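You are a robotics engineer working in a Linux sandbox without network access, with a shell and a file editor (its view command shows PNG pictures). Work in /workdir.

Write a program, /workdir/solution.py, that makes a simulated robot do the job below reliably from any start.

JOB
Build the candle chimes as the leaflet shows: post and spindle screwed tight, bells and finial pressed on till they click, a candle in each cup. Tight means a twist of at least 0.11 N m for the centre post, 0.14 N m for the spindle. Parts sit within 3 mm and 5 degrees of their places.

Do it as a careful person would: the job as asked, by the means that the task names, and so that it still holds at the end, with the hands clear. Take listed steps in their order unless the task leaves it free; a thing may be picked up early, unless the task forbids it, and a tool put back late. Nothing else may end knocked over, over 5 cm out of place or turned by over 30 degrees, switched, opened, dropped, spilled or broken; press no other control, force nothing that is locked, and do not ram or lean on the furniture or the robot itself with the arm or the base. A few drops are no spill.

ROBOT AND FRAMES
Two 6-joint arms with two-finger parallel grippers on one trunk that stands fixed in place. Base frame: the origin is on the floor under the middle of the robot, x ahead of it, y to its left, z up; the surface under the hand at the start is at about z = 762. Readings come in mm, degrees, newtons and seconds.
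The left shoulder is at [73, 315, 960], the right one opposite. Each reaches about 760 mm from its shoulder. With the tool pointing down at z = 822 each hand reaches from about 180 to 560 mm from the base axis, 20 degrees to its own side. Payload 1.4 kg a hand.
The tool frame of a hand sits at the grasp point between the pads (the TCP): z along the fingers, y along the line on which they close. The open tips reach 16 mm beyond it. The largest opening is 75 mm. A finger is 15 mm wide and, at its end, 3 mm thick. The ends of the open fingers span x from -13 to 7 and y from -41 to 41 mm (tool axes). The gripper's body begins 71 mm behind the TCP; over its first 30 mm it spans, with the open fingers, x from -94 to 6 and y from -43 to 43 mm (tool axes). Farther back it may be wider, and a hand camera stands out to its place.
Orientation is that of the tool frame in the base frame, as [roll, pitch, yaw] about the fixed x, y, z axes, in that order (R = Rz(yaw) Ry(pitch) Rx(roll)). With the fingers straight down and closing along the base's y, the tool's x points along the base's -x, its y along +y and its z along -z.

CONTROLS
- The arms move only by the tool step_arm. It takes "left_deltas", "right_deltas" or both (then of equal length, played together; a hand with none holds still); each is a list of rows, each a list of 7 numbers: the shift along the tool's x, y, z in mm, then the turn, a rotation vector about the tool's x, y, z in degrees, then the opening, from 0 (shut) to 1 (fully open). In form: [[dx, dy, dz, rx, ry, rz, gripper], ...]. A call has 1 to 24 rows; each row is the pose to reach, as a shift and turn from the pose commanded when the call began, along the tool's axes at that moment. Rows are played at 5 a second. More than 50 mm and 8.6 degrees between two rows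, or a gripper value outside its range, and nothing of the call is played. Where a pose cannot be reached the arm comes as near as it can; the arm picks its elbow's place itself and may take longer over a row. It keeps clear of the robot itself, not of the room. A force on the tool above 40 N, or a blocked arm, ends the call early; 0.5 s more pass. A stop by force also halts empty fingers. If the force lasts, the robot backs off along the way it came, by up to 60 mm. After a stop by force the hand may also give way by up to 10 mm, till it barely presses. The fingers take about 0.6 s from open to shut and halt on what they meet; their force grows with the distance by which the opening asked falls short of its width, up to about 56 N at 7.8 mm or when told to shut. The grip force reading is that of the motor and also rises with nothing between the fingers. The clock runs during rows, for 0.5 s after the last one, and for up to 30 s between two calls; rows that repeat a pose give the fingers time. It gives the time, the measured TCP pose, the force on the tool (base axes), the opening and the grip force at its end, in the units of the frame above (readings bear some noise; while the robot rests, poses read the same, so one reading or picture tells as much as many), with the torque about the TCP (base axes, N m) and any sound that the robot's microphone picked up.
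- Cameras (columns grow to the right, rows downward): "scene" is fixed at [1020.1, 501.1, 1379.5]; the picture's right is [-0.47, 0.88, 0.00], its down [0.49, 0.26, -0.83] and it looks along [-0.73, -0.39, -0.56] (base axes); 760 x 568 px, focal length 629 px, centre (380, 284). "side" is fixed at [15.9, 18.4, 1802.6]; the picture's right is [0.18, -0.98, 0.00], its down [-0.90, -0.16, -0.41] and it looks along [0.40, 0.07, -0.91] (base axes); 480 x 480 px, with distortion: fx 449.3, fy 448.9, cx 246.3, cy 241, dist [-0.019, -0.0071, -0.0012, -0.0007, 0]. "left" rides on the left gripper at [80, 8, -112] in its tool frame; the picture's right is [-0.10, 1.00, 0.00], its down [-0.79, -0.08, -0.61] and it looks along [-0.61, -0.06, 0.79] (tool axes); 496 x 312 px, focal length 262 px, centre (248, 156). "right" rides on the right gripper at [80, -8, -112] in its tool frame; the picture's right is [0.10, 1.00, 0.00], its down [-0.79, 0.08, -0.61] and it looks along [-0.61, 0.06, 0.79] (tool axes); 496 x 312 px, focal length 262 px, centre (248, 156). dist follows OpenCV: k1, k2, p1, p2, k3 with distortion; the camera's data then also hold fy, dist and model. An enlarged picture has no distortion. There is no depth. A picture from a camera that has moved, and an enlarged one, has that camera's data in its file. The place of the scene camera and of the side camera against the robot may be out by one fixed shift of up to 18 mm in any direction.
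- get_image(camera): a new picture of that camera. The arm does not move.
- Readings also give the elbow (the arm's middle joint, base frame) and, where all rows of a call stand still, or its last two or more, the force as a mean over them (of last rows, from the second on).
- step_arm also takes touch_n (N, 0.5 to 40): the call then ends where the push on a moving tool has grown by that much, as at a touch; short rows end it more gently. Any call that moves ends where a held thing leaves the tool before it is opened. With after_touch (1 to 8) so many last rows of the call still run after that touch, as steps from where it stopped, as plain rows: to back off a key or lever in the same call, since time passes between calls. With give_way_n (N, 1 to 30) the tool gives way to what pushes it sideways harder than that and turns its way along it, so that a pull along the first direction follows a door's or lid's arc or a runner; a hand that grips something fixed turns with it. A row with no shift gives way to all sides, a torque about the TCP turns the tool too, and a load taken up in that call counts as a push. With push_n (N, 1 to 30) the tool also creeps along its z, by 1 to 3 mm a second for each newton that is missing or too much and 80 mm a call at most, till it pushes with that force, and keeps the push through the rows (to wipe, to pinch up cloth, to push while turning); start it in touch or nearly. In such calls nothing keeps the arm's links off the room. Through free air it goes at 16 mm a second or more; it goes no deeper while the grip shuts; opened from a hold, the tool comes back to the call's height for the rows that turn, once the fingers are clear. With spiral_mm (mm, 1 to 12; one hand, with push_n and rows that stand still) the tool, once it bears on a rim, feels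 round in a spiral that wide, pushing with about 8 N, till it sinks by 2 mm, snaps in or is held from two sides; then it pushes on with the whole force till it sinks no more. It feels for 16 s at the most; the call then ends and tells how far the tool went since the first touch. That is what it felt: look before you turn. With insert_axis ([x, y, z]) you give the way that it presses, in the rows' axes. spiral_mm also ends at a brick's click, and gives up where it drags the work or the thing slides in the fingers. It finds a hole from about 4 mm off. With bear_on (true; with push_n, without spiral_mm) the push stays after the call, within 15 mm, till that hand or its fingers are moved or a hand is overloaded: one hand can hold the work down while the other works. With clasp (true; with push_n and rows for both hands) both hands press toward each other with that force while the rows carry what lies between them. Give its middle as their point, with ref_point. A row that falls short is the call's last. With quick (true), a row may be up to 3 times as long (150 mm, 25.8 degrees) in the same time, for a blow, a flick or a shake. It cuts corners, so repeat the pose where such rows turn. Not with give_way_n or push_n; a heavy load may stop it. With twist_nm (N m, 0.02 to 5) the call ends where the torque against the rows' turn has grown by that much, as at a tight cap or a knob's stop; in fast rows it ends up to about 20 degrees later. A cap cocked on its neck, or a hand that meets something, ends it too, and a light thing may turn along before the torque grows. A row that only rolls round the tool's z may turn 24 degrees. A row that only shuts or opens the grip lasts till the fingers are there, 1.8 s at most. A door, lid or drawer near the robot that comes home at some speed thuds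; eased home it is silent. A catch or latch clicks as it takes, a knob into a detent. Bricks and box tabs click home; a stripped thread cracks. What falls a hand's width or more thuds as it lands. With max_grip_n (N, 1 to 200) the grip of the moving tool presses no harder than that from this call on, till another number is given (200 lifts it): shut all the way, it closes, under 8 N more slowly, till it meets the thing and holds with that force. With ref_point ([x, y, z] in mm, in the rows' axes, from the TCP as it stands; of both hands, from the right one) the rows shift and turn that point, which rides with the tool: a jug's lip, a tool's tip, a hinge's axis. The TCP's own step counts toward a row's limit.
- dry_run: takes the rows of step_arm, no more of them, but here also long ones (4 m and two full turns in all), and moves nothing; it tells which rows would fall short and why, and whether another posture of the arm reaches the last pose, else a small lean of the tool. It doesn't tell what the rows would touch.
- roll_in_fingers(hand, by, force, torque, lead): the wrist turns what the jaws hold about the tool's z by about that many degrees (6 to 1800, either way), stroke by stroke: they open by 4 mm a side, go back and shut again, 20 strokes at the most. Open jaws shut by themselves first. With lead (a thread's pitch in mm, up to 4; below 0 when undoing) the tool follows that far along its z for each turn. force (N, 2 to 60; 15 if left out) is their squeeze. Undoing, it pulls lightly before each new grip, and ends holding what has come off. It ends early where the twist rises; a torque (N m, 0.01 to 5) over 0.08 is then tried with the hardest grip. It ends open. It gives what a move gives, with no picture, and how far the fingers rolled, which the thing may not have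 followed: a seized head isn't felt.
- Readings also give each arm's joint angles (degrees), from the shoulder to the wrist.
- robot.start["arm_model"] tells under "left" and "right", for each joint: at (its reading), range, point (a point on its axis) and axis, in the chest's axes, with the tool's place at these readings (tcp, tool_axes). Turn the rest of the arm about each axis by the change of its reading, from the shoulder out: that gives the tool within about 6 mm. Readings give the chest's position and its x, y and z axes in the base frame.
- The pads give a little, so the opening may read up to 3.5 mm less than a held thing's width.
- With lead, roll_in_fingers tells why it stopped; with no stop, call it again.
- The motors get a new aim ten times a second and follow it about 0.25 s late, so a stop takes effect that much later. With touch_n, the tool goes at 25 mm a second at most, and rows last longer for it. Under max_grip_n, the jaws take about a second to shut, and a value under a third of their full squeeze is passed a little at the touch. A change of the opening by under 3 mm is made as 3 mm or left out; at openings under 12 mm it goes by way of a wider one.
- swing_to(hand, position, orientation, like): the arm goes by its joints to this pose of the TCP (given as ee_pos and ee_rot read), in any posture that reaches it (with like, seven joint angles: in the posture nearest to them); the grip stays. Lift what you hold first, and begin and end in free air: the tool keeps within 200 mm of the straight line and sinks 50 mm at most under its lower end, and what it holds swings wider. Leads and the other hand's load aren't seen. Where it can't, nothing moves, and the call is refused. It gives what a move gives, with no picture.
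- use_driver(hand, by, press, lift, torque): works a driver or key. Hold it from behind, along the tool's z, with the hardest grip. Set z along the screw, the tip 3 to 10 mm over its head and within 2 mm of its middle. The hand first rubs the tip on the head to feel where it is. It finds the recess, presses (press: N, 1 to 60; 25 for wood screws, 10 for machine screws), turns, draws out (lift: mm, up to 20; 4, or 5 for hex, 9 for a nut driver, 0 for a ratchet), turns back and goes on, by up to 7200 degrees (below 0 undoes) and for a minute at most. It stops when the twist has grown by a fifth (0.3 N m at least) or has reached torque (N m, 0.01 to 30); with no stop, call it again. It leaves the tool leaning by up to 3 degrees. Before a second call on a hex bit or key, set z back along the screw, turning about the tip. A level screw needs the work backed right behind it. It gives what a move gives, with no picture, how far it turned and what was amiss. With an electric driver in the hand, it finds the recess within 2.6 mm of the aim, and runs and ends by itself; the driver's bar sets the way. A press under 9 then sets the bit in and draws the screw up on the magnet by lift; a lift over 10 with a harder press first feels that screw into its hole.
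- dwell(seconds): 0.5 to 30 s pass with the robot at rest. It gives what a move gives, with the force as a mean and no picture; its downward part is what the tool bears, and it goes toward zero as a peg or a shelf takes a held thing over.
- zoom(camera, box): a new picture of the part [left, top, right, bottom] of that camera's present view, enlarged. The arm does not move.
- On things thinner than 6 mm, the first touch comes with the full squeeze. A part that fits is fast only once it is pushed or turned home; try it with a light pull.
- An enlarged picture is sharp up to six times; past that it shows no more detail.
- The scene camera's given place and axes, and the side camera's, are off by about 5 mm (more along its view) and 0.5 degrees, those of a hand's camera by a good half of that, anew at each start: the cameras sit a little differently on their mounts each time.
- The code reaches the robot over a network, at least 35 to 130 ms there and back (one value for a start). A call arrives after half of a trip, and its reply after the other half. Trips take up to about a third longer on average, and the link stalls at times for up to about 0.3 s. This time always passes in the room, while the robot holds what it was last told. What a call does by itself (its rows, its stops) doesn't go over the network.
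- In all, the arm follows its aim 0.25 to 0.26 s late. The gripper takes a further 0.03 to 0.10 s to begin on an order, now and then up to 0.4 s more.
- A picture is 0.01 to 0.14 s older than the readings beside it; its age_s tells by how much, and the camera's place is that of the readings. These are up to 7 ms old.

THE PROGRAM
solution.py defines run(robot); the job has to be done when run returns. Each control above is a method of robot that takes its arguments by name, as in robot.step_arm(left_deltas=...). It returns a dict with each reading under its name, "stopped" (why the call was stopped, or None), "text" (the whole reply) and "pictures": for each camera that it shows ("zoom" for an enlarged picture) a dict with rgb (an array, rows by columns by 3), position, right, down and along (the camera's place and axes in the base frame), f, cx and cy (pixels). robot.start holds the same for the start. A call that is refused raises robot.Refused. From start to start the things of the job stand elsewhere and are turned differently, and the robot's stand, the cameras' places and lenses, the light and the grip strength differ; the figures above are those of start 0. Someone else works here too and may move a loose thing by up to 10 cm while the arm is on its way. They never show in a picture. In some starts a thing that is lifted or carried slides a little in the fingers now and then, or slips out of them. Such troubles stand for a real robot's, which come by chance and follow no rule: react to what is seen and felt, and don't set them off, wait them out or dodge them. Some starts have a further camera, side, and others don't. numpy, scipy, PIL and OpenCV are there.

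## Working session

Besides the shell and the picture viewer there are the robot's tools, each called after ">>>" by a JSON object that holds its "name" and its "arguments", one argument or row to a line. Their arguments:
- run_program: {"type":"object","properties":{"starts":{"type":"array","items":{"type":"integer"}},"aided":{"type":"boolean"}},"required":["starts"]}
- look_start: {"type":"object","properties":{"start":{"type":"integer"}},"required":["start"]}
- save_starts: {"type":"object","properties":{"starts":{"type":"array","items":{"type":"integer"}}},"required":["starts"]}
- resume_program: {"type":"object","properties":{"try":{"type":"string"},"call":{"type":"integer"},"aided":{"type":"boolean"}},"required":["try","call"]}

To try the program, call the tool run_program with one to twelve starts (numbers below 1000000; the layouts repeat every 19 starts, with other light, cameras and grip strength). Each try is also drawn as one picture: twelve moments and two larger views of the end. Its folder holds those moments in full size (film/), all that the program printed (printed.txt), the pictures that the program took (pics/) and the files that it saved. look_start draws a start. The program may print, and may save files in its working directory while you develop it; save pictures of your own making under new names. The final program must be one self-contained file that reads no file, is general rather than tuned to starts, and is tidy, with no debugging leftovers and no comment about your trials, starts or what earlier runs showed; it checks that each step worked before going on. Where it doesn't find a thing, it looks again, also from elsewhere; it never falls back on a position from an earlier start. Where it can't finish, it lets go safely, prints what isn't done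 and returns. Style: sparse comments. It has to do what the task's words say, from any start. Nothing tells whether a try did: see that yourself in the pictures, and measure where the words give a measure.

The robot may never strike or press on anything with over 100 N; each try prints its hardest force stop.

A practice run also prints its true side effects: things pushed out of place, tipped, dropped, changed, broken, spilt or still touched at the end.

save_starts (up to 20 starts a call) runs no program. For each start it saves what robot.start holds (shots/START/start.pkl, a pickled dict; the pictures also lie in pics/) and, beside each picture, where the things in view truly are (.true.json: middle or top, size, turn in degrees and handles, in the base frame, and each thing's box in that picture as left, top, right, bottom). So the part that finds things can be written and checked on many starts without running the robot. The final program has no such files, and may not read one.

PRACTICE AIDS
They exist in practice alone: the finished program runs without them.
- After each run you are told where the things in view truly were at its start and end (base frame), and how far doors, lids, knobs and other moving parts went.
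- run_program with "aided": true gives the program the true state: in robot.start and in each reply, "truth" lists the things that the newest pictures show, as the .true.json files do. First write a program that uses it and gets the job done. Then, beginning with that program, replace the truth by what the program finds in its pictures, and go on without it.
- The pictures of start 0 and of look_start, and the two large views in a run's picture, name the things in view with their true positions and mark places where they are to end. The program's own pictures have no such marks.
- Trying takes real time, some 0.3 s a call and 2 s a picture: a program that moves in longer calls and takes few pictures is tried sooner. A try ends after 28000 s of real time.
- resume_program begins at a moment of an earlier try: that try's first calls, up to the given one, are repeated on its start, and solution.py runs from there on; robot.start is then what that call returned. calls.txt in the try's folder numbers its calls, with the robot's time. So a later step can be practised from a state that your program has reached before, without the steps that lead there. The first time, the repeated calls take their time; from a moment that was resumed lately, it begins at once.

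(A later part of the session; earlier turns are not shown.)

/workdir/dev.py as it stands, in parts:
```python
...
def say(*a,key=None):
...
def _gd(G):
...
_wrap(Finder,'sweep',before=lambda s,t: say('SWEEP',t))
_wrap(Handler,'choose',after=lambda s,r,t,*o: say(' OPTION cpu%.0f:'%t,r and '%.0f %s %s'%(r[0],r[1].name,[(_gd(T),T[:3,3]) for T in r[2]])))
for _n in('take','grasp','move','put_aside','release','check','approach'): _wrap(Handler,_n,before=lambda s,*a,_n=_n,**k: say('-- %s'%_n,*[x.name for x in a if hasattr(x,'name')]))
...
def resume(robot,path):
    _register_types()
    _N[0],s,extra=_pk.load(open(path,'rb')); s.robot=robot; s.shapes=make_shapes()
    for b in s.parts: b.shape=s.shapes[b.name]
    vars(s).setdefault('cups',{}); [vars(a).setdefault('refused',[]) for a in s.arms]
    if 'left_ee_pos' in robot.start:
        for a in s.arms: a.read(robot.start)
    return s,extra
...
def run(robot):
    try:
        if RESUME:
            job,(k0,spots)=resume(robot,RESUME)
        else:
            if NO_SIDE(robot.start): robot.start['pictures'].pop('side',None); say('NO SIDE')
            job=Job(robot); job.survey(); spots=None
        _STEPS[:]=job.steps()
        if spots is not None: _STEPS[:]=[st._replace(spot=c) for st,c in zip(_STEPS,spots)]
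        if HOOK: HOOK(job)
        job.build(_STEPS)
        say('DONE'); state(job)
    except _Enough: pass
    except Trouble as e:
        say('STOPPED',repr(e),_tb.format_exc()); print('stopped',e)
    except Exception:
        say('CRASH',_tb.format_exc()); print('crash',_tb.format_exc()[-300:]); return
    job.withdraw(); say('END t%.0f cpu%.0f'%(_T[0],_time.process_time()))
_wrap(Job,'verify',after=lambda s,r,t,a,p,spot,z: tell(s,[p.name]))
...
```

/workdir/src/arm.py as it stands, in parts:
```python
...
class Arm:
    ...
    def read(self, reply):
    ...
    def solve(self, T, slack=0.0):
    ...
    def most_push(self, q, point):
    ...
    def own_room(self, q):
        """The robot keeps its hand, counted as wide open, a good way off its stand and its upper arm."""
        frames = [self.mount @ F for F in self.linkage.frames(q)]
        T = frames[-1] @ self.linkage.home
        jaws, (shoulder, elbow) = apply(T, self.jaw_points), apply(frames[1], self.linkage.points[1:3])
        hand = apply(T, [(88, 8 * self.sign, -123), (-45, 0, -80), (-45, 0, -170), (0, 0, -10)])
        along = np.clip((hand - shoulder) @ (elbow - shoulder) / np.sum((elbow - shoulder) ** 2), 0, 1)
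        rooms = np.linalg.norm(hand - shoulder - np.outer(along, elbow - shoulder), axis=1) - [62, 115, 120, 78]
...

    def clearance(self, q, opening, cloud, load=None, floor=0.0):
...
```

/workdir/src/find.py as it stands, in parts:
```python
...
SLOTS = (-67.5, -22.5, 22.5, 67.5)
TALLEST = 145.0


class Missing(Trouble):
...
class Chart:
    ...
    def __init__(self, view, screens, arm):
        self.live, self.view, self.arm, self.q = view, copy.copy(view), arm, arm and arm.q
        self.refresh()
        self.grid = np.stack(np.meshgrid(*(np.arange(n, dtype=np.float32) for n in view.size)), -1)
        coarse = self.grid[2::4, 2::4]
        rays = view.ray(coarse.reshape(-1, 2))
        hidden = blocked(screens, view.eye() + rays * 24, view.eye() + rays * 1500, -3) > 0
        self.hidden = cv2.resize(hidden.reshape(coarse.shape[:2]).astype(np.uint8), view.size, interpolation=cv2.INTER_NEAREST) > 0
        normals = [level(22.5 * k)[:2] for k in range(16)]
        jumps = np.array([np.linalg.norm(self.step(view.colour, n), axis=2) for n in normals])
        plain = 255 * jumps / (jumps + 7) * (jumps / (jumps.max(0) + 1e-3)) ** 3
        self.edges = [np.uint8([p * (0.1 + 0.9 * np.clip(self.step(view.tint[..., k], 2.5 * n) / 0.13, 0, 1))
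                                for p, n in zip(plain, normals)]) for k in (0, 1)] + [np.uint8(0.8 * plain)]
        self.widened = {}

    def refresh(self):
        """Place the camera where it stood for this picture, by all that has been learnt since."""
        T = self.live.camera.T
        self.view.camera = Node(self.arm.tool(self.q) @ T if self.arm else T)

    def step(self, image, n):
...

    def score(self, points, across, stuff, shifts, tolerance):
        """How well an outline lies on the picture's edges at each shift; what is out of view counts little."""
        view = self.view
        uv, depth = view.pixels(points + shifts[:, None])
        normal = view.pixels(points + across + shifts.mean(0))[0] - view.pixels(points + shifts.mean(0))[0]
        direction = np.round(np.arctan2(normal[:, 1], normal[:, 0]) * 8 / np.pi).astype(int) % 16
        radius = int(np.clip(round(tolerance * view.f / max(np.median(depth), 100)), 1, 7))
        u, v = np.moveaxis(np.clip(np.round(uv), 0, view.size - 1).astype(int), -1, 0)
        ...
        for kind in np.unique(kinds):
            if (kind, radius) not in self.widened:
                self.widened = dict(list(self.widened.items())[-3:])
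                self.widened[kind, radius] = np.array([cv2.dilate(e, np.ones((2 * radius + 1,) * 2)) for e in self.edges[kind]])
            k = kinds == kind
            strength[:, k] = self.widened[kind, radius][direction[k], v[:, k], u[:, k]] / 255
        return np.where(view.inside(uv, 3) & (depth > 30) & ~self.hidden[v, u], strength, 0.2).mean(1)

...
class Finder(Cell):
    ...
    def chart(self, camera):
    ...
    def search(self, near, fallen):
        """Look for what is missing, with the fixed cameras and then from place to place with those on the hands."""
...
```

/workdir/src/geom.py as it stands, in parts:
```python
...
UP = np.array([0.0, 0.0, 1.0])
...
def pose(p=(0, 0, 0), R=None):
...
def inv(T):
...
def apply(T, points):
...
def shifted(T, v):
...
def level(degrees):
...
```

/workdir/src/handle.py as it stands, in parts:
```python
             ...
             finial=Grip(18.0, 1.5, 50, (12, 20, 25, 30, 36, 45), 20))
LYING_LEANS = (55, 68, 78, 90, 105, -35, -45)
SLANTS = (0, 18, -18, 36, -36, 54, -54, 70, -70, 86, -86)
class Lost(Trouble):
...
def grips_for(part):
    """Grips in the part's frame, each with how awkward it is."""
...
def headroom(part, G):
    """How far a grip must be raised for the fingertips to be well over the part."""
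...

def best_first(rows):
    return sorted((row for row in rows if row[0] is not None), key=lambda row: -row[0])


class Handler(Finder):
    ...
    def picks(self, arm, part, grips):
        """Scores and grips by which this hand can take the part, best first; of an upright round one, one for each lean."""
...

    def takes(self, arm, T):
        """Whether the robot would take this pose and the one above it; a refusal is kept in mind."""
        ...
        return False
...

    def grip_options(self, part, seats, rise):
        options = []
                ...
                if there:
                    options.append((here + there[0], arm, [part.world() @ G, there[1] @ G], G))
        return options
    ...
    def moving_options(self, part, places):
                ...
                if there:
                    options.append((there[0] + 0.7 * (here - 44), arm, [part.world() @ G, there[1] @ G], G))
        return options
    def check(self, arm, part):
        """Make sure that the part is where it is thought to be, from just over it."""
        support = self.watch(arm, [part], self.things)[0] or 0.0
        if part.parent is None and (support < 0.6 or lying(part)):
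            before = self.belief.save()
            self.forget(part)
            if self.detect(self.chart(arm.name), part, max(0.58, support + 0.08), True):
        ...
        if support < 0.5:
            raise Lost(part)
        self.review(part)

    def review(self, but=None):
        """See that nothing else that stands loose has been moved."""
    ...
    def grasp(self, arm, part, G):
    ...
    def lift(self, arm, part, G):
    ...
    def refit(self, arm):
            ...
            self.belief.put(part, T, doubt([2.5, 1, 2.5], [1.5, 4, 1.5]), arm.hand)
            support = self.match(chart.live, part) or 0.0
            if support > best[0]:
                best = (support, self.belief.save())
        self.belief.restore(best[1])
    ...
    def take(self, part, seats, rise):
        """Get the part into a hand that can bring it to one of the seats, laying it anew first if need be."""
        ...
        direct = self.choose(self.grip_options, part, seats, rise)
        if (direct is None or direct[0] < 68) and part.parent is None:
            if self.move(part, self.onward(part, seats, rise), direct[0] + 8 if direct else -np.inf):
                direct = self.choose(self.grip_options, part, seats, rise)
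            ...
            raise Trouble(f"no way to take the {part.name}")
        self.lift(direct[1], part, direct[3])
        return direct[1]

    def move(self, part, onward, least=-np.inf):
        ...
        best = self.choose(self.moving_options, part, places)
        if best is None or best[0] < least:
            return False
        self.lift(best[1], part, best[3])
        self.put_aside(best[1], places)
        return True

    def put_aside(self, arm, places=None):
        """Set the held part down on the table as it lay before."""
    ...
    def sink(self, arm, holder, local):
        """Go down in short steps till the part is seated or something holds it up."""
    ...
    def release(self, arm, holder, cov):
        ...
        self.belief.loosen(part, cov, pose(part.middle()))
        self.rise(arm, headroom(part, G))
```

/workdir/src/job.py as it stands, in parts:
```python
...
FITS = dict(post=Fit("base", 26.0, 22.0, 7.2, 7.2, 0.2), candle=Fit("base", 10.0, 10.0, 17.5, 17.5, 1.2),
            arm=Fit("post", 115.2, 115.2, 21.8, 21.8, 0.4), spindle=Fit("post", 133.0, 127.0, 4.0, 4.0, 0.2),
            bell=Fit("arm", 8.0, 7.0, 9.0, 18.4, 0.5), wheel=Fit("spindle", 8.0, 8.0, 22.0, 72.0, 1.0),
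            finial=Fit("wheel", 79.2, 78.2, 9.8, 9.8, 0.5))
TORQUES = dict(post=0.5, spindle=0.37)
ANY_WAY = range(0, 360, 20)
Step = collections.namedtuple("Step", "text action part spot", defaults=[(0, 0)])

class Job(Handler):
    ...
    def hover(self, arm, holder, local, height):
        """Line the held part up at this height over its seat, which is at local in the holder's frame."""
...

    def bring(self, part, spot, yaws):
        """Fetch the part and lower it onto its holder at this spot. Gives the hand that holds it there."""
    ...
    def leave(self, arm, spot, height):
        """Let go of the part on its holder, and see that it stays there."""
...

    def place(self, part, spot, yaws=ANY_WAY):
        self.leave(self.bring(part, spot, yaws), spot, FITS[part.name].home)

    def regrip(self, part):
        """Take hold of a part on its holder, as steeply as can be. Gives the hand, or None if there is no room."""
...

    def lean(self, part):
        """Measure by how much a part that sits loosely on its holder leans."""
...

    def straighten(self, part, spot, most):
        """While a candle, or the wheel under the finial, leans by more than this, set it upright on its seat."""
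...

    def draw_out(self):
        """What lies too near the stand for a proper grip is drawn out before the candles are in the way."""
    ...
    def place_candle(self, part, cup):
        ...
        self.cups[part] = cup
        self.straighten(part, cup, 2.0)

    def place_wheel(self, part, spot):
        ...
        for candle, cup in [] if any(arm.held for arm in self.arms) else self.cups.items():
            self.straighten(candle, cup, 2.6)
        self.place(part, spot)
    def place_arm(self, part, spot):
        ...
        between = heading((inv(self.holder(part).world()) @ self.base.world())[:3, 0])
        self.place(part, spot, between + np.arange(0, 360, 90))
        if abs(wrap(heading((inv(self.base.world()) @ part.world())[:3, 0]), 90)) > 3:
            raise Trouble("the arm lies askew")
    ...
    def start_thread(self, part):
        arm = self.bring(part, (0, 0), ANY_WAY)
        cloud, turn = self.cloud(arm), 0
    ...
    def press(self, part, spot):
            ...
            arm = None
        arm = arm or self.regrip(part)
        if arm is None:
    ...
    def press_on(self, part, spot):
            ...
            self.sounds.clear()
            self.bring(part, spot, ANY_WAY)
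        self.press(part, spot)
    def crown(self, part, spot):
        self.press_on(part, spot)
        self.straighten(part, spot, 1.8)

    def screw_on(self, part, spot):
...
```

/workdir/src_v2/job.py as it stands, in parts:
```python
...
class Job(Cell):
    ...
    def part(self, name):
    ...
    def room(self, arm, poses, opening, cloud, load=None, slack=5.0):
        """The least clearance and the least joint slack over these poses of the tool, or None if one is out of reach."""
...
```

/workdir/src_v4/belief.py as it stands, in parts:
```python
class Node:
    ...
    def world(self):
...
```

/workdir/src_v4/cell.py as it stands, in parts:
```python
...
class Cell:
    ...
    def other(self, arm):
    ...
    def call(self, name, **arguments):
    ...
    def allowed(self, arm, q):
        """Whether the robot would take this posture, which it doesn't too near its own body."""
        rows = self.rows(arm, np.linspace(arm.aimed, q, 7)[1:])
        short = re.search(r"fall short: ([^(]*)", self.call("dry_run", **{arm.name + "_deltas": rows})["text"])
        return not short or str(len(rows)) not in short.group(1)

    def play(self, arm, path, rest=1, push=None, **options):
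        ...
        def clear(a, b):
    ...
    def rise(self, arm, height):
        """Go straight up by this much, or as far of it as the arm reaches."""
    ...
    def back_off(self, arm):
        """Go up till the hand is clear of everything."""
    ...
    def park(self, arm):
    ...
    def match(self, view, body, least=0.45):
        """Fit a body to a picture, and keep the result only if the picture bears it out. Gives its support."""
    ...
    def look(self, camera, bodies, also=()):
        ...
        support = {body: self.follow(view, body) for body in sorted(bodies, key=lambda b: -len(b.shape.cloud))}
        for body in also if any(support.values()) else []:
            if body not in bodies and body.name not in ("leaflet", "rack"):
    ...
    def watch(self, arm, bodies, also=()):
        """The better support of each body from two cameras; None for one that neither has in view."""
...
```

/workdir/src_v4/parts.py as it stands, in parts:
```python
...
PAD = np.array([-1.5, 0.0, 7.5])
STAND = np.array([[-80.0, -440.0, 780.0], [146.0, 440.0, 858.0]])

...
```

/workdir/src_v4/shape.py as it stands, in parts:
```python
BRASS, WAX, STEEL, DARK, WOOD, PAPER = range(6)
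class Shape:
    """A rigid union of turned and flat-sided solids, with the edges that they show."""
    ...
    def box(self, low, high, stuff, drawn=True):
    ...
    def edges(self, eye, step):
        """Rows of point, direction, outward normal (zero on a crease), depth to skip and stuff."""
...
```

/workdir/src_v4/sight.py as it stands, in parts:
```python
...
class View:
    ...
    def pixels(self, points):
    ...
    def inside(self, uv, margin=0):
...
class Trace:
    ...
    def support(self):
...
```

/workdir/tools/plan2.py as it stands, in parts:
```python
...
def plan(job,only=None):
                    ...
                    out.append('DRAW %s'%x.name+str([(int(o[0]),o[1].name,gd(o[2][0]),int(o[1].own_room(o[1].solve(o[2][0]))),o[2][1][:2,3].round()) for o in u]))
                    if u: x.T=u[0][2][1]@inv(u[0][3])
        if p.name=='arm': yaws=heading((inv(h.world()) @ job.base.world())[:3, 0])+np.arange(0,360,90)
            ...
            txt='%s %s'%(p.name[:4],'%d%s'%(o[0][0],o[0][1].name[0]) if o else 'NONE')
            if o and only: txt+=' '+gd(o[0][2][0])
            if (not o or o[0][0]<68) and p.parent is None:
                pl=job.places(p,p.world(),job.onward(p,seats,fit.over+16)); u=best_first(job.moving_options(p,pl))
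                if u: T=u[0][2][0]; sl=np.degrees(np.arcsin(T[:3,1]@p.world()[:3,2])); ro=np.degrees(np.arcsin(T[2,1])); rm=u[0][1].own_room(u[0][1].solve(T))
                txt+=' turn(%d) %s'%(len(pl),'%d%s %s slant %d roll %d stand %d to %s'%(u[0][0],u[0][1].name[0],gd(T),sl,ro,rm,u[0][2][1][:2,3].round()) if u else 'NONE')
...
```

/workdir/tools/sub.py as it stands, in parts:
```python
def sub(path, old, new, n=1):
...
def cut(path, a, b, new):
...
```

```bash
cd /workdir && python3 - <<'P'
exec(open('/workdir/tools/sub.py').read())
# stand
sub('src/parts.py','STAND = np.array([[-80.0, -440.0, 780.0], [146.0, 440.0, 858.0]])','STAND = np.array([[-80.0, -435.0, 798.0], [163.0, 435.0, 858.0]])')
sub('src/arm.py','''        return min(*rooms, np.linalg.norm(jaws - np.clip(jaws, *STAND), axis=1).min() - 10,
                   np.linalg.norm(hand[0] - np.clip(hand[0], *STAND)) - 32)
''','''        core = STAND - [(0, 0, 18), (17, 0, 0)]
        return min(*rooms, np.linalg.norm(jaws - np.clip(jaws, *core), axis=1).min() - 10,
                   np.linalg.norm(hand[0] - np.clip(hand[0], *core)) - 32)
''')
# dry run
sub('src/cell.py','''        short = re.search(r"fall short: ([^(]*)", self.call("dry_run", **{arm.name + "_deltas": rows})["text"])
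        return not short or str(len(rows)) not in short.group(1)
''','''        short = re.search(r"fall short: ([^(]*)\\(([^;]*)", self.call("dry_run", **{arm.name + "_deltas": rows})["text"])
        return not short or str(len(rows)) not in short.group(1) or "at its end" in short.group(2)
''')
cut('src/handle.py','    def takes(self','    def grip_options','''    def takes(self, arm, T, rise):
        """Whether the robot would take this pose and the one above it; a refusal is kept in mind."""
        self.park(self.other(arm))
        if all(self.allowed(arm, arm.solve(shifted(T, UP * height))) for height in (0, rise)):
            return True
        arm.refused.append(T)
        return False

    def choose(self, options, *arguments):
        """The best of the options that the robot would take."""
        for arm in self.arms:
            arm.refused.clear()
        for _ in range(6):
            rows = best_first(options(*arguments))[:5]
            best = next((row for row in rows if all(self.takes(row.arm, *stop) for stop in row.stops)), None)
            if best or not rows:
                return best
        return None

''')
sub('src/handle.py','''options.append((here + there[0], arm, [part.world() @ G, there[1] @ G], G))''','''options.append(Option(here + there[0], arm, G, [(part.world() @ G, headroom(part, G)), (there[1] @ G, rise)]))''')
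sub('src/handle.py','''options.append((there[0] + 0.7 * (here - 44), arm, [part.world() @ G, there[1] @ G], G))''','''options.append(Option(there[0] + 0.7 * (here - 44), arm, G, [(part.world() @ G, headroom(part, G)), (there[1] @ G, 45)]))''')
sub('src/handle.py','''LYING_LEANS =''','''Option = collections.namedtuple("Option", "score arm grip stops")
LYING_LEANS =''')
sub('src/handle.py','''direct[0] < 68) and''','''direct.score < 68) and''')
sub('src/handle.py','''direct[0] + 8 if''','''direct.score + 8 if''')
sub('src/handle.py','''        self.lift(direct[1], part, direct[3])
        return direct[1]
''','''        self.lift(direct.arm, part, direct.grip)
        return direct.arm
''')
sub('src/handle.py','''        if best is None or best[0] < least:
            return False
        self.lift(best[1], part, best[3])
        self.put_aside(best[1], places)
''','''        if best is None or best.score < least:
            return False
        self.lift(best.arm, part, best.grip)
        self.put_aside(best.arm, places)
''')
# release: back off if no straight rise
sub('src/handle.py','''        self.rise(arm, headroom(part, G))
''','''        if self.rise(arm, headroom(part, G)):
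            self.back_off(arm)
''')
# check: out of view is no evidence
sub('src/handle.py','''        support = self.watch(arm, [part], self.things)[0] or 0.0
        if part.parent is None and''','''        support = self.watch(arm, [part], self.things)[0]
        if support is None:
            return self.review(part)
        if part.parent is None and''')
sub('src/handle.py','''            raise Lost(part)
        self.review(part)
''','''            raise Lost(part)
        return self.review(part)
''')
sub('src/cell.py','for body in also if any(support.values()) else []:','for body in also if set(support.values()) != {0.0} else []:')
# refit: must agree with the opening
sub('src/handle.py','''            support = self.match(chart.live, part) or 0.0
            if support > best[0]:
''','''            support = self.match(chart.live, part) or 0.0
            if support > best[0] and abs(width_in_fingers(part) - arm.opening) < 6:
''')
sub('src/handle.py','''def best_first(rows):''','''def width_in_fingers(part):
    points = apply(part.T, part.shape.cloud)
    between = points[(np.abs(points[:, 0] - PAD[0]) < 9) & (points[:, 2] > -14) & (points[:, 2] < 13)]
    return np.ptp(between[:, 1]) if len(between) else 0.0


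def best_first(rows):''')
# straighten with explicit grips
cut('src/job.py','    def regrip(self','    def lean(self','''    def regrip(self, part, grips):
        """Take hold of a part on its holder, as steeply as can be. Gives the hand, or None if there is no room."""
        def options():
            T = part.world()
            return [Option(score + 3 * min(26, arm.most_push(arm.solve(T @ G), T[:3, 3])), arm, G, [(T @ G, headroom(part, G))])
                    for arm in self.arms for score, G in self.picks(arm, part, grips)]

        best = self.choose(options)
        if best:
            self.grasp(best.arm, part, best.grip)
        return best and best.arm

''')
cut('src/job.py','    def straighten(self','    def draw_out','''    def straighten(self, part, spot, most, grips):
        """While a part leans by more than this, set it upright on its seat."""
        holder, home = self.holder(part), FITS[part.name].home
        for _ in range(3):
            arm = self.lean(part) > most and self.regrip(part, grips)
            if not arm:
                return
            with contextlib.suppress(Trouble):
                self.hover(arm, holder, pose([*spot, home]), 1.5)
                self.sink(arm, holder, pose([*spot, home]))
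            self.leave(arm, spot, home)

''')
sub('src/job.py','self.straighten(part, cup, 2.0)','self.straighten(part, cup, 2.0, grips_for(part))')
sub('src/job.py','self.straighten(candle, cup, 2.6)','self.straighten(candle, cup, 2.6, grips_for(candle))')
sub('src/job.py','''        self.press_on(part, spot)
        self.straighten(part, spot, 1.8)
''','''        """The press may leave the wheel askew on its point; it is righted by the finial."""
        self.press_on(part, spot)
        self.straighten(part.parent, spot, 2.2, [(part.T @ G, awkward) for G, awkward in grips_for(part)])
''')
sub('src/job.py','arm = arm or self.regrip(part)','arm = arm or self.regrip(part, grips_for(part))')
sub('src/job.py','''        self.place(part, spot, between + np.arange(0, 360, 90))
''','''        arm = self.bring(part, spot, between + np.arange(0, 360, 90))
        self.sink(arm, *self.haunts[part][-1])
        self.leave(arm, spot, FITS[part.name].home)
''')
sub('src/job.py','''    def place(self, part, spot, yaws=ANY_WAY):
        self.leave(self.bring(part, spot, yaws), spot''','''    def place(self, part, spot):
        self.leave(self.bring(part, spot), spot''')
sub('src/job.py','def bring(self, part, spot, yaws):','def bring(self, part, spot, yaws=range(0, 360, 20)):')
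sub('src/job.py','self.bring(part, (0, 0), ANY_WAY)','self.bring(part, (0, 0))')
sub('src/job.py','self.bring(part, spot, ANY_WAY)','self.bring(part, spot)')
sub('src/job.py','ANY_WAY = range(0, 360, 20)\n','')
# memory
cut('src/find.py','        normals = [level(22.5','    def refresh','''        jumps = np.array([np.linalg.norm(self.step(view.colour, n), axis=2) for n in NORMALS])
        strongest = jumps.max(0) + 1e-3
        self.plain = [np.uint8(255 * jump / (jump + 7) * (jump / strongest) ** 3) for jump in jumps]
        self.edges, self.widened = {}, {}

''')
sub('src/find.py','''    def score(self, points''','''    def widen(self, kind, radius):
        """The edges around brass, wax or anything, by direction, made thicker by this many pixels."""
        if kind not in self.edges:
            shares = (0.8 if kind == 2 else 0.1 + 0.9 * np.clip(self.step(self.view.tint[..., kind], 2.5 * n) / 0.13, 0, 1)
                      for n in NORMALS)
            self.edges[kind] = [np.uint8(plain * share) for plain, share in zip(self.plain, shares)]
        if (kind, radius) not in self.widened:
            self.widened = dict(list(self.widened.items())[-2:])
            self.widened[kind, radius] = np.array([cv2.dilate(e, np.ones((2 * radius + 1,) * 2)) for e in self.edges[kind]])
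        return self.widened[kind, radius]

    def score(self, points''')
cut('src/find.py','''            if (kind, radius) not in self.widened:
                self.widened = dict(list(self.widened.items())[-3:])''','''        return np.where(view.inside(uv, 3)''','''            k = kinds == kind
            strength[:, k] = self.widen(kind, radius)[direction[k], v[:, k], u[:, k]] / 255
''')
sub('src/find.py','TALLEST = 145.0\n','TALLEST = 145.0\nNORMALS = [level(22.5 * k)[:2] for k in range(16)]\n')
sub('dev.py',"r and '%.0f %s %s'%(r[0],r[1].name,[(_gd(T),T[:3,3]) for T in r[2]])","r and '%.0f %s %s'%(r[0],r[1].name,[(_gd(T),T[:3,3]) for T,_ in r.stops])")
sub('dev.py',"say('END t%.0f cpu%.0f'%(_T[0],_time.process_time()))","import resource; say('END t%.0f cpu%.0f MB%d'%(_T[0],_time.process_time(),resource.getrusage(0).ru_maxrss/1024))")
sub('dev.py',"vars(s).setdefault('cups',{});","s.stand.shape=Shape(20).box(*STAND, DARK, False).box((-40, -40, 858), (40, 40, 1500), DARK, False); vars(s).setdefault('cups',{});")
s=open('tools/plan2.py').read().replace('o[2][0]','o[3][0][0]').replace('o[2][1]','o[3][1][0]').replace('u[0][2][0]','u[0][3][0][0]').replace('u[0][2][1]@inv(u[0][3])','u[0][3][1][0]@inv(u[0][2])').replace('u[0][2][1]','u[0][3][1][0]').replace('o[0][2][0]','o[0][3][0][0]').replace('yaws=ANY_WAY','yaws=range(0,360,20)')
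open('tools/plan2.py','w').write(s)
P
export OMP_NUM_THREADS=1 OPENBLAS_NUM_THREADS=1; grep -h "at its end" runs/028*/log.txt | head -2; (python3 tools/plan2.py 11,1,2 > /tmp/p1.txt &  python3 tools/plan2.py 3,10,13,8 > /tmp/p2.txt; wait); cat /tmp/p1.txt /tmp/p2.txt
```

```text
  #101 dry_run left hand would fall short: row 6 (row 6: joint 6 at its end (1 is at the shoulder); short by 50.0 mm and 135.0 degrees; another posture of the arm reaches the last pose) 
  #566 dry_run right hand would fall short: row 6 (row 6: joint 6 at its end (1 is at the shoulder); short by 39.0 mm and 115.0 degrees; another posture of the arm reaches the last pose) 
11 post 97r; DRAW spindle[(17, 'right', 'lean 0/3', 17, array([ 283., -132.])), (17, 'right', 'lean 10/19', 12, array([ 280., -118.])), (14, 'left', 'lean 0/3', 16, array([ 295., -104.])), (13, 'left', 'lean 15/19', 7, array([300., -55.])), (12, 'left', 'lean 17/19', 7, array([300., -89.])), (11, 'right', 'lean 10/3', 18, array([ 284., -130.])), (7, 'left', 'lean 17/19', 5, array([ 315., -108.])), (7, 'left', 'lean 15/3', 21, array([361., -48.])), (6, 'right', 'lean 17/3', 27, array([317., -94.])), (4, 'right', 'lean 0/-12', 17, array([ 281., -128.]))]; cand 99l; cand 98l; cand 98l; cand 89l; arm NONE turn(123) 71r lean 0/-9 slant 0 roll 0 stand 21 to [379. -76.] (5s); spin 84r; bell 85l; bell 81l; whee 82l; fini 77l
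 1 post 97r; cand 97l; cand 93l; cand 95l; cand 92l; arm 82l; spin 84r; bell 78l; bell 87l; whee 83r; fini NONE turn(120) 79l lean 14/53 slant 0 roll 0 stand 175 to [366. 348.] (4s)
 2 post 96r; cand 96l; cand 98l; cand 98l; cand 92l; arm 70r; spin 73r; bell 87l; bell 87l; whee 84r; fini 82l
 3 post 97r; cand 97l; cand 95l; cand 95l; cand 90l; arm 73r; spin 72l; bell 86l; bell 86l; whee 83r; fini 83l
10 post 97r; cand 94l; cand 93l; cand 93l; cand 92l; arm 83r; spin 82r; bell 68r; bell 87l; whee 81l; fini NONE turn(123) 76l lean 15/-38 slant 0 roll 0 stand 165 to [269.  32.] (5s)
13 post 97r; cand 96l; cand 96l; cand 94l; cand 92l; arm 84l; spin NONE turn(126) 83r lean 15/14 slant 0 roll 0 stand 29 to [ 267. -283.] (6s); bell 87l; bell 86l; whee 82r; fini 68l
 8 post 97l; cand 95l; cand 95l; cand 93l; cand 93l; arm 81l; spin 83l; bell 86l; bell 87l; whee 81r; fini NONE turn(118) 83l lean 0/42 slant 0 roll 0 stand 33 to [242. 455.] (5s)
```

```bash
cd /workdir && ls && cat mk.sh && cat exp/cfg.py && wc -l src/*.py dev.py && ls runs | tail -15
```

```text
cks
dev.py
exp
fing.npy
mk.sh
order.txt
par.json
pics
runs
shots
solution.py
src
src_old
src_v2
src_v3
src_v4
start0
tools
#!/bin/bash
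# usage: mk.sh [extra files...]  builds solution.py
cd /workdir; : > solution.py
for f in $(cat order.txt); do [ -f src/$f.py ] && { cat src/$f.py; printf '\n\n'; } >> solution.py; done
for f in "$@"; do cat $f >> solution.py; printf '\n\n' >> solution.py; done
python3 - <<'P'
s=open('/workdir/solution.py').read().rstrip()+'\n'; open('/workdir/solution.py','w').write(s); compile(s,'s','exec')
P
UNTIL=99
NO_SIDE=lambda st: int(abs(st['left_ee_pos'][0])*10)%3==0
   187 src/arm.py
   109 src/belief.py
   306 src/cell.py
   332 src/find.py
    98 src/geom.py
   358 src/handle.py
   405 src/job.py
    69 src/parts.py
   139 src/shape.py
   202 src/sight.py
   122 dev.py
  2327 total
023_start9
024_start17
025_start17
026_start2
027_start11
028_start33
028_start34
028_start35
028_start36
028_start39
028_start40
028_start43
028_start45
028_start48
028_start49
```

```bash
cd /workdir && cat src/job.py
```

```text
Fit = collections.namedtuple("Fit", "holder landing home depth over play")
FITS = dict(post=Fit("base", 26.0, 22.0, 7.2, 7.2, 0.2), candle=Fit("base", 10.0, 10.0, 17.5, 17.5, 1.2),
            arm=Fit("post", 115.2, 115.2, 21.8, 21.8, 0.4), spindle=Fit("post", 133.0, 127.0, 4.0, 4.0, 0.2),
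            bell=Fit("arm", 8.0, 7.0, 9.0, 18.4, 0.5), wheel=Fit("spindle", 8.0, 8.0, 22.0, 72.0, 1.0),
            finial=Fit("wheel", 79.2, 78.2, 9.8, 9.8, 0.5))
TORQUES = dict(post=0.5, spindle=0.37)
Step = collections.namedtuple("Step", "text action part spot", defaults=[(0, 0)])


class Job(Handler):
    """Builds the chimes."""

    def __init__(self, robot):
        super().__init__(robot)
        self.done, self.cups = set(), {}

    def holder(self, part):
        return self.named(FITS[part.name].holder)[0]

    def hover(self, arm, holder, local, height):
        """Line the held part up at this height over its seat, which is at local in the holder's frame."""
        part = arm.held
        for _ in range(7):
            self.belief.loosen(part, doubt([0.2, 0, 0.2], [0, 0.3, 0]), arm.tool() @ pose(PAD))
            supports = self.watch(arm, [part, holder], self.things)
            if supports[1] == 0 and not any(self.watch(arm, [self.base])):
                raise Lost(self.base)
            if not supports[0]:
                self.refit(arm)
            seen = offset(part, holder, local)
            for _ in range(5):
                now = offset(part, holder, local)
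                if np.hypot(*now[:2, 3]) < 0.7 and tilt(now) < 1.0 and -1.2 < now[2, 3] - height < 2.5:
                    break
                above = height + 0.25 * max(0.0, now[2, 3] - height - 4)
                self.line(arm, shifted(self.aim(arm, holder.world() @ local), UP * above), step=5, rest=0)
            if np.hypot(*seen[:2, 3]) < 1.6 and tilt(seen) < 1.6 and seen[2, 3] < height + 5:
                break

    def enter(self, arm, holder, local):
        """Lower the held part onto its seat; where it stands on the rim, try again a little aside."""
        part, depth = arm.held, FITS[arm.held.name].depth
        for attempt in range(9):
            aside = shifted(local, level(137.5 * attempt) * 0.55 * np.sqrt(max(0, attempt - 1)))
            self.hover(arm, holder, aside, depth + 3.5)
            self.sink(arm, holder, aside)
            self.watch(arm, [part, holder])
            left = offset(part, holder, local)[2, 3]
            if left < min(depth / 2, 3.0):
                return
            self.line(arm, shifted(arm.tool(), UP * (depth + 4 - left)), step=3, rest=0)
        raise Trouble(f"the {part.name} would not go on")

    def bring(self, part, spot, yaws=range(0, 360, 20)):
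        """Fetch the part and lower it onto its holder at this spot. Gives the hand that holds it there."""
        fit, holder = FITS[part.name], self.holder(part)

        def seats():
            return spun(holder.world() @ pose([*spot, fit.landing]), yaws)

        arm = self.take(part, seats(), fit.over + 16)
        best = self.best_seat(arm, part, inv(part.T), seats(), fit.over + 6)
        if best is None:
            raise Trouble(f"the {part.name} lies badly in the hand")
        local = inv(holder.world()) @ best[1]
        self.haunts[part].append((holder, local))
        self.travel(arm, shifted(best[1] @ inv(part.T), UP * (fit.over + 16)))
        self.enter(arm, holder, local)
        return arm

    def leave(self, arm, spot, height):
        """Let go of the part on its holder, and see that it stays there."""
        part, holder = arm.held, self.holder(arm.held)
        self.release(arm, holder, doubt([1, 1, 1.5], [2, 2, 3]))
        self.verify(arm, part, spot, height)

    def verify(self, arm, part, spot, height):
        holder, play, local = self.holder(part), FITS[part.name].play, pose([*spot, height])
        if not self.watch(arm, [part, holder], self.things)[0]:
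            raise Lost(part)
        off = offset(part, holder, local)
        if np.hypot(*off[:2, 3]) > 3.5 or abs(off[2, 3]) > 2.5 or tilt(off) > 5:
            raise Trouble(f"the {part.name} doesn't sit right")
        self.belief.tie(part, holder, local, [play, play, 0.5, 2 * play, 2 * play, np.inf])

    def place(self, part, spot):
        self.leave(self.bring(part, spot), spot, FITS[part.name].home)

    def regrip(self, part, grips):
        """Take hold of a part on its holder, as steeply as can be. Gives the hand, or None if there is no room."""
        def options():
            T = part.world()
            return [Option(score + 3 * min(26, arm.most_push(arm.solve(T @ G), T[:3, 3])), arm, G, [(T @ G, headroom(part, G))])
                    for arm in self.arms for score, G in self.picks(arm, part, grips)]

        best = self.choose(options)
        if best:
            self.grasp(best.arm, part, best.grip)
        return best and best.arm

    def lean(self, part):
        """Measure by how much a part that sits loosely on its holder leans."""
        pivot = apply(part.world(), UP * FITS["wheel"].over * (part.name == "wheel"))
        self.belief.loosen(part, doubt([0.3, 0.3, 0], [2, 2, 0]), pose(pivot))
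        for camera in self.fixed:
            if self.seen_share(camera, part) > 0.6:
                self.look(camera, self.family(part))
        return tilt(part.world())

    def straighten(self, part, spot, most, grips):
        """While a part leans by more than this, set it upright on its seat."""
        holder, home = self.holder(part), FITS[part.name].home
        for _ in range(3):
            arm = self.lean(part) > most and self.regrip(part, grips)
            if not arm:
                return
            with contextlib.suppress(Trouble):
                self.hover(arm, holder, pose([*spot, home]), 1.5)
                self.sink(arm, holder, pose([*spot, home]))
            self.leave(arm, spot, home)

    def draw_out(self):
        """What lies too near the stand for a proper grip is drawn out before the candles are in the way."""
        for part in [thing for thing in self.things if thing.parent is None and lying(thing) and thing.middle()[0] < 230]:
            grips = grips_for(part)
            if not any(self.picks(arm, part, grips) for arm in self.arms):
                self.move(part, [(0.0, arm, G) for arm in self.arms for G, _ in grips[:3:2]])

    def place_candle(self, part, cup):
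        if not any(arm.held for arm in self.arms):
            self.draw_out()
        if not self.sits(part, cup):
            self.place(part, cup)
        self.cups[part] = cup
        self.straighten(part, cup, 2.0, grips_for(part))

    def place_wheel(self, part, spot):
        """Once the wheel is on, it bars the way to the candles."""
        for candle, cup in [] if any(arm.held for arm in self.arms) else self.cups.items():
            self.straighten(candle, cup, 2.6, grips_for(candle))
        self.place(part, spot)

    def place_arm(self, part, spot):
        """The arm lies midway between the candles."""
        between = heading((inv(self.holder(part).world()) @ self.base.world())[:3, 0])
        arm = self.bring(part, spot, between + np.arange(0, 360, 90))
        self.sink(arm, *self.haunts[part][-1])
        self.leave(arm, spot, FITS[part.name].home)
        if abs(wrap(heading((inv(self.base.world()) @ part.world())[:3, 0]), 90)) > 3:
            raise Trouble("the arm lies askew")

    def bear(self, arm, part, newtons, home):
        """Push straight down on the part; the joints stay near home, their angles before the push."""
        goal = 0.3 * home + 0.7 * arm.q + newtons * arm.bend(arm.q, part.world()[:3, 3])
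        return self.command(arm, list(np.linspace(arm.aimed, goal, 4)[1:]) + [goal])

    def swing(self, arm, part, angle, newtons=0.0, **options):
        """Turn the tool about the part's axis by this angle, pushing down; gives why it stopped short."""
        start, axis = arm.tool(), part.world()[:3, 3]
        steps = np.linspace(0, angle, int(abs(angle) / 7.8) + 2)[1:]
        path = [arm.solve(turned_about(start, axis, UP * np.radians(a)), -4) for a in steps]
        path = list(itertools.takewhile(lambda q: q is not None, path))
        return self.play(arm, path, rest=0, push=newtons and (newtons, axis), **options) if path else "out of reach"

    def start_thread(self, part):
        arm = self.bring(part, (0, 0))
        cloud, turn = self.cloud(arm), 0
        while turn < 48:
            q = arm.solve(turned_about(arm.tool(), part.world()[:3, 3], -UP * np.radians(turn + 8)), 4)
            if q is None or arm.clearance(q, arm.opening + 16, cloud) < 5 or not self.allowed(arm, q):
                break
            turn += 8
        self.swing(arm, part, -turn, twist_nm=0.2)
        self.leave(arm, (0, 0), FITS[part.name].landing)

    def arc(self, arm, part, pitch):
        """The widest range of headings through which the open hand can turn about an upright part."""
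        cloud, width = self.cloud(arm, alone=True), GRIPS[part.name].width
        runs = [[]]
        for yaw in self.azimuth(arm, part.middle()) + np.arange(-104, 105, 8):
            q = arm.solve(pose(part.world()[:3, 3]) @ grip_on(part.name, yaw, pitch), 7)
            if q is not None and arm.clearance(q, width + 18, cloud) > 3.5:
                runs[-1].append(yaw)
            else:
                runs.append([])
        return max(runs, key=len)

    def tighten(self, arm, part, room):
        """Push down, so that the base can't turn along, and turn on by degrees. Tells whether the twist was reached."""
        self.jaws(arm, 0, rest=2, max_grip_n=200)
        start, home, axis, torque = arm.tool(), arm.q, part.world()[:3, 3], TORQUES[part.name]
        newtons, angle = min(12.0, 0.85 * arm.most_push(home, axis)), 0.0
        for share in (0.35, 0.7, 1):
            self.bear(arm, part, newtons * share, home)
        while angle < room and arm.torque[2] < torque:
            angle += 1.0 if arm.torque[2] > 0.18 else 2.5
            q = arm.solve(turned_about(start, axis, -UP * np.radians(angle)), -4)
            if q is None or self.command(arm, [q + newtons * arm.bend(q, axis)] * 2):
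                break
        tight = arm.torque[2] >= torque
        self.bear(arm, part, newtons / 2, arm.q)
        return tight

    def screw(self, part):
        """Turn the part down stroke by stroke till it is tight."""
        grip, holder = GRIPS[part.name], self.holder(part)

        def at(yaw):
            return pose(part.world()[:3, 3]) @ grip_on(part.name, yaw, pitch)

        def facing():
            return arc[0] + wrap(heading(arm.tool()[:3, 1]) - 90 - arc[0] - 90) + 90

        arcs = [(arm, pitch, self.arc(arm, part, pitch)) for arm in self.arms for pitch in grip.leans]
        arm, pitch, arc = max(arcs, key=lambda option: min(len(option[2]), 23) - abs(option[1]) / 10)
        self.park(self.other(arm))
        for end in (0, -1):
            while len(arc) > 4 and not self.allowed(arm, arm.solve(shifted(at(arc[end]), -UP * 12), -30)):
                arc.pop(end)
        if len(arc) < 5:
            raise Trouble(f"no room to turn the {part.name}")
        arc = arc[(len(arc) - 23) // 2:][:23] if len(arc) > 23 else arc
        self.approach(arm, part, inv(part.world()) @ at(arc[len(arc) // 2]))
        for _ in range(int(3000 / (arc[-1] - arc[0] - 10)) + 3):
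            self.swing(arm, part, arc[-1] - facing())
            if not any(self.look(arm.name, [part, holder], self.things)) and not any(self.second_look([part, holder])):
                raise Lost(part)
            self.settle(arm, at(facing()), 1.0, 3)
            self.close(arm, part, 25)
            self.bear(arm, part, 4, arm.q)
            stop = self.swing(arm, part, arc[0] + 8 - facing(), 4, twist_nm=0.18)
            tight = stop and self.tighten(arm, part, min(28, facing() - arc[0]))
            self.bear(arm, part, 0, arm.q)
            self.jaws(arm, grip.width + 20, rest=2)
            self.belief.loosen(part, doubt([0, 0, 0.5], [0, 0, 20]))
            self.belief.loosen(self.base, doubt([2, 2, 0], [0, 0, 7]) if stop else doubt([1, 1, 0], [0, 0, 1.5]))
            if tight:
                self.rise(arm, headroom(part, inv(part.world()) @ arm.tool()))
                self.watch(arm, [self.base], self.things)
                return self.verify(arm, part, (0, 0), FITS[part.name].home)
        raise Trouble(f"the {part.name} doesn't get tight")

    def press(self, part, spot):
        """Press the part till it clicks, with a steep grip; the wrist is too soft for any other."""
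        arm = next((arm for arm in self.arms if arm.held is part), None)
        if arm and arm.most_push(arm.q, part.world()[:3, 3]) < 20:
            self.leave(arm, spot, FITS[part.name].landing)
            arm = None
        arm = arm or self.regrip(part, grips_for(part))
        if arm is None:
            raise Trouble(f"no way to press the {part.name}")
        home, most, newtons = arm.q, min(31.0, arm.most_push(arm.q, part.world()[:3, 3])), 0.0
        with contextlib.suppress(Slipped):
            while newtons < most and not self.clicked():
                newtons = min(most, newtons + (4 if newtons < 12 else 2.5))
                if self.bear(arm, part, newtons, home):
                    newtons = 0.0
                    break
            for share in (0.6, 0.3, 0):
                self.bear(arm, part, newtons * share, home)
        self.leave(arm, spot, FITS[part.name].home)
        if not self.clicked():
            raise Trouble(f"the {part.name} didn't click")

    def clicked(self):
        return any("snap" in sound or "click" in sound for sound in self.sounds)

    def press_on(self, part, spot):
        if not self.sits(part, spot):
            self.sounds.clear()
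            self.bring(part, spot)
        self.press(part, spot)

    def crown(self, part, spot):
        """The press may leave the wheel askew on its point; it is righted by the finial."""
        self.press_on(part, spot)
        self.straighten(part.parent, spot, 2.2, [(part.T @ G, awkward) for G, awkward in grips_for(part)])

    def screw_on(self, part, spot):
        if not self.sits(part, spot):
            self.start_thread(part)
        self.screw(part)

    def sits(self, part, spot):
        """Whether the part is on its holder, if not yet home."""
        if part.parent is not self.holder(part):
            return False
        off = offset(part, part.parent, pose([*spot, FITS[part.name].landing]))
        return np.hypot(*off[:2, 3]) < 3.5 and off[2, 3] < 2.5 and tilt(off) < 8

    def recover(self, trouble):
        """Back away upward, and find again what has slipped or been moved."""
        lost = [trouble.part] if isinstance(trouble, Lost) else []
        for arm in self.arms:
            with contextlib.suppress(Trouble):
                self.command(arm, [arm.q] * 3)
            arm.held_at = arm.opening
            if arm.held and arm.opening < 2.5:
                self.belief.hand_over(arm.held, None)
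                lost.append(arm.held)
                arm.held = None
            if arm.held is None and arm.opening < 36:
                self.jaws(arm, 36, rest=2)
            unknown = arm.held and isinstance(trouble, Slipped) and not self.refit(arm)
            self.back_off(arm)
            if unknown:
                self.put_aside(arm)
        self.floor = TALLEST
        try:
            near = next((part.middle() for part in lost), self.base.middle()) * [1, 1, 0] + UP * TABLE
            for part in lost:
                self.trace(part)
            self.search(near, True)
        finally:
            self.floor = 0.0

    def trace(self, part):
        """Look for a lost part where it was last set or taken; else forget it, or what has been moved with it."""
        root = part.chain()[-1]
        if root is not part and not self.stays(root):
            return self.forget(root)
        for holder, local in self.haunts[part][::-1][:2]:
            self.belief.put(part, local, doubt([1.5, 1.5, 2], [3, 3, 3]), holder)
            if self.stays(part):
                return None
        self.belief.hand_over(part, None)
        self.done.discard(part)
        return self.forget(part)

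    def stays(self, part):
        arm = self.arms[int(part.middle()[1] < 0)]
        self.visit(arm, part.middle(), 0, 15)
        return any(support and support > 0.55 for support in self.watch(arm, self.family(part)[:3]))

    def steps(self):
        """The leaflet's steps, in its order. A candle is set toward the outer side of its cup, where it stands truest."""
        post, arm, spindle, wheel, finial = (self.named(name)[0] for name in ("post", "arm", "spindle", "wheel", "finial"))
        cups = [level(45 + 90 * k)[:2] * (CUP_RADIUS + 1.1) for k in range(4)]
        cups.sort(key=lambda cup: -np.linalg.norm(apply(self.base.world(), [*cup, 0]) - self.rack.middle() + [150, 0, 0]))
        candles = [Step(f"candle {k + 1} in its cup", self.place_candle, candle, cups[k])
                   for k, candle in enumerate(self.named("candle"))]
        bells = [Step(f"bell {k + 1} pressed on", self.press_on, bell, ((1 - 2 * k) * PEG_RADIUS, 0))
                 for k, bell in enumerate(self.named("bell"))]
        return [Step("post screwed tight", self.screw_on, post), *candles, Step("bell arm on the post", self.place_arm, arm),
                Step("spindle screwed tight", self.screw_on, spindle), *bells,
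                Step("vane wheel on the spindle", self.place_wheel, wheel), Step("finial pressed on", self.crown, finial)]

    def perform(self, step):
        for arm in self.arms:
            if arm.held not in (None, step.part):
                self.put_aside(arm)
        step.action(step.part, step.spot)
        self.done.add(step.part)
        self.doubted.clear()

    def inspect(self):
        """A last look, with the hands clear, that nothing has been knocked out of its place."""
        for arm in self.arms:
            self.park(arm)
        self.review()
        for candle in self.named("candle"):
            if self.lean(candle) > 4.5:
                self.done.discard(candle)
                raise Trouble("a candle leans")

    def build(self, steps):
        """Do the first step that isn't done, till none is left."""
        trouble, troubles = None, collections.Counter()
        while True:
            try:
                if trouble:
                    self.recover(trouble)
                    trouble = None
                left = [step for step in steps if step.part not in self.done]
                if not left:
                    return self.inspect()
                self.perform(left[0])
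            except Trouble as new:
                trouble = new
                troubles[len(self.done)] += 1
                if isinstance(new, Missing) or troubles[len(self.done)] > 8:
                    raise

    def withdraw(self):
        for arm in self.arms:
            if arm.held:
                with contextlib.suppress(Trouble):
                    self.put_aside(arm)
            arm.held = None
            with contextlib.suppress(Trouble):
                self.jaws(arm, max(arm.opening, 36), rest=2)
                self.back_off(arm)
                self.park(arm)


def run(robot):
    job, steps = Job(robot), None
    try:
        job.survey()
        steps = job.steps()
        job.build(steps)
    except Trouble as trouble:
        left = ", ".join(step.text for step in steps if step.part not in job.done) if steps else "all of it"
        print(f"Stopped, because {trouble}. Not done: {left or 'the last check'}.")
    job.withdraw()
```

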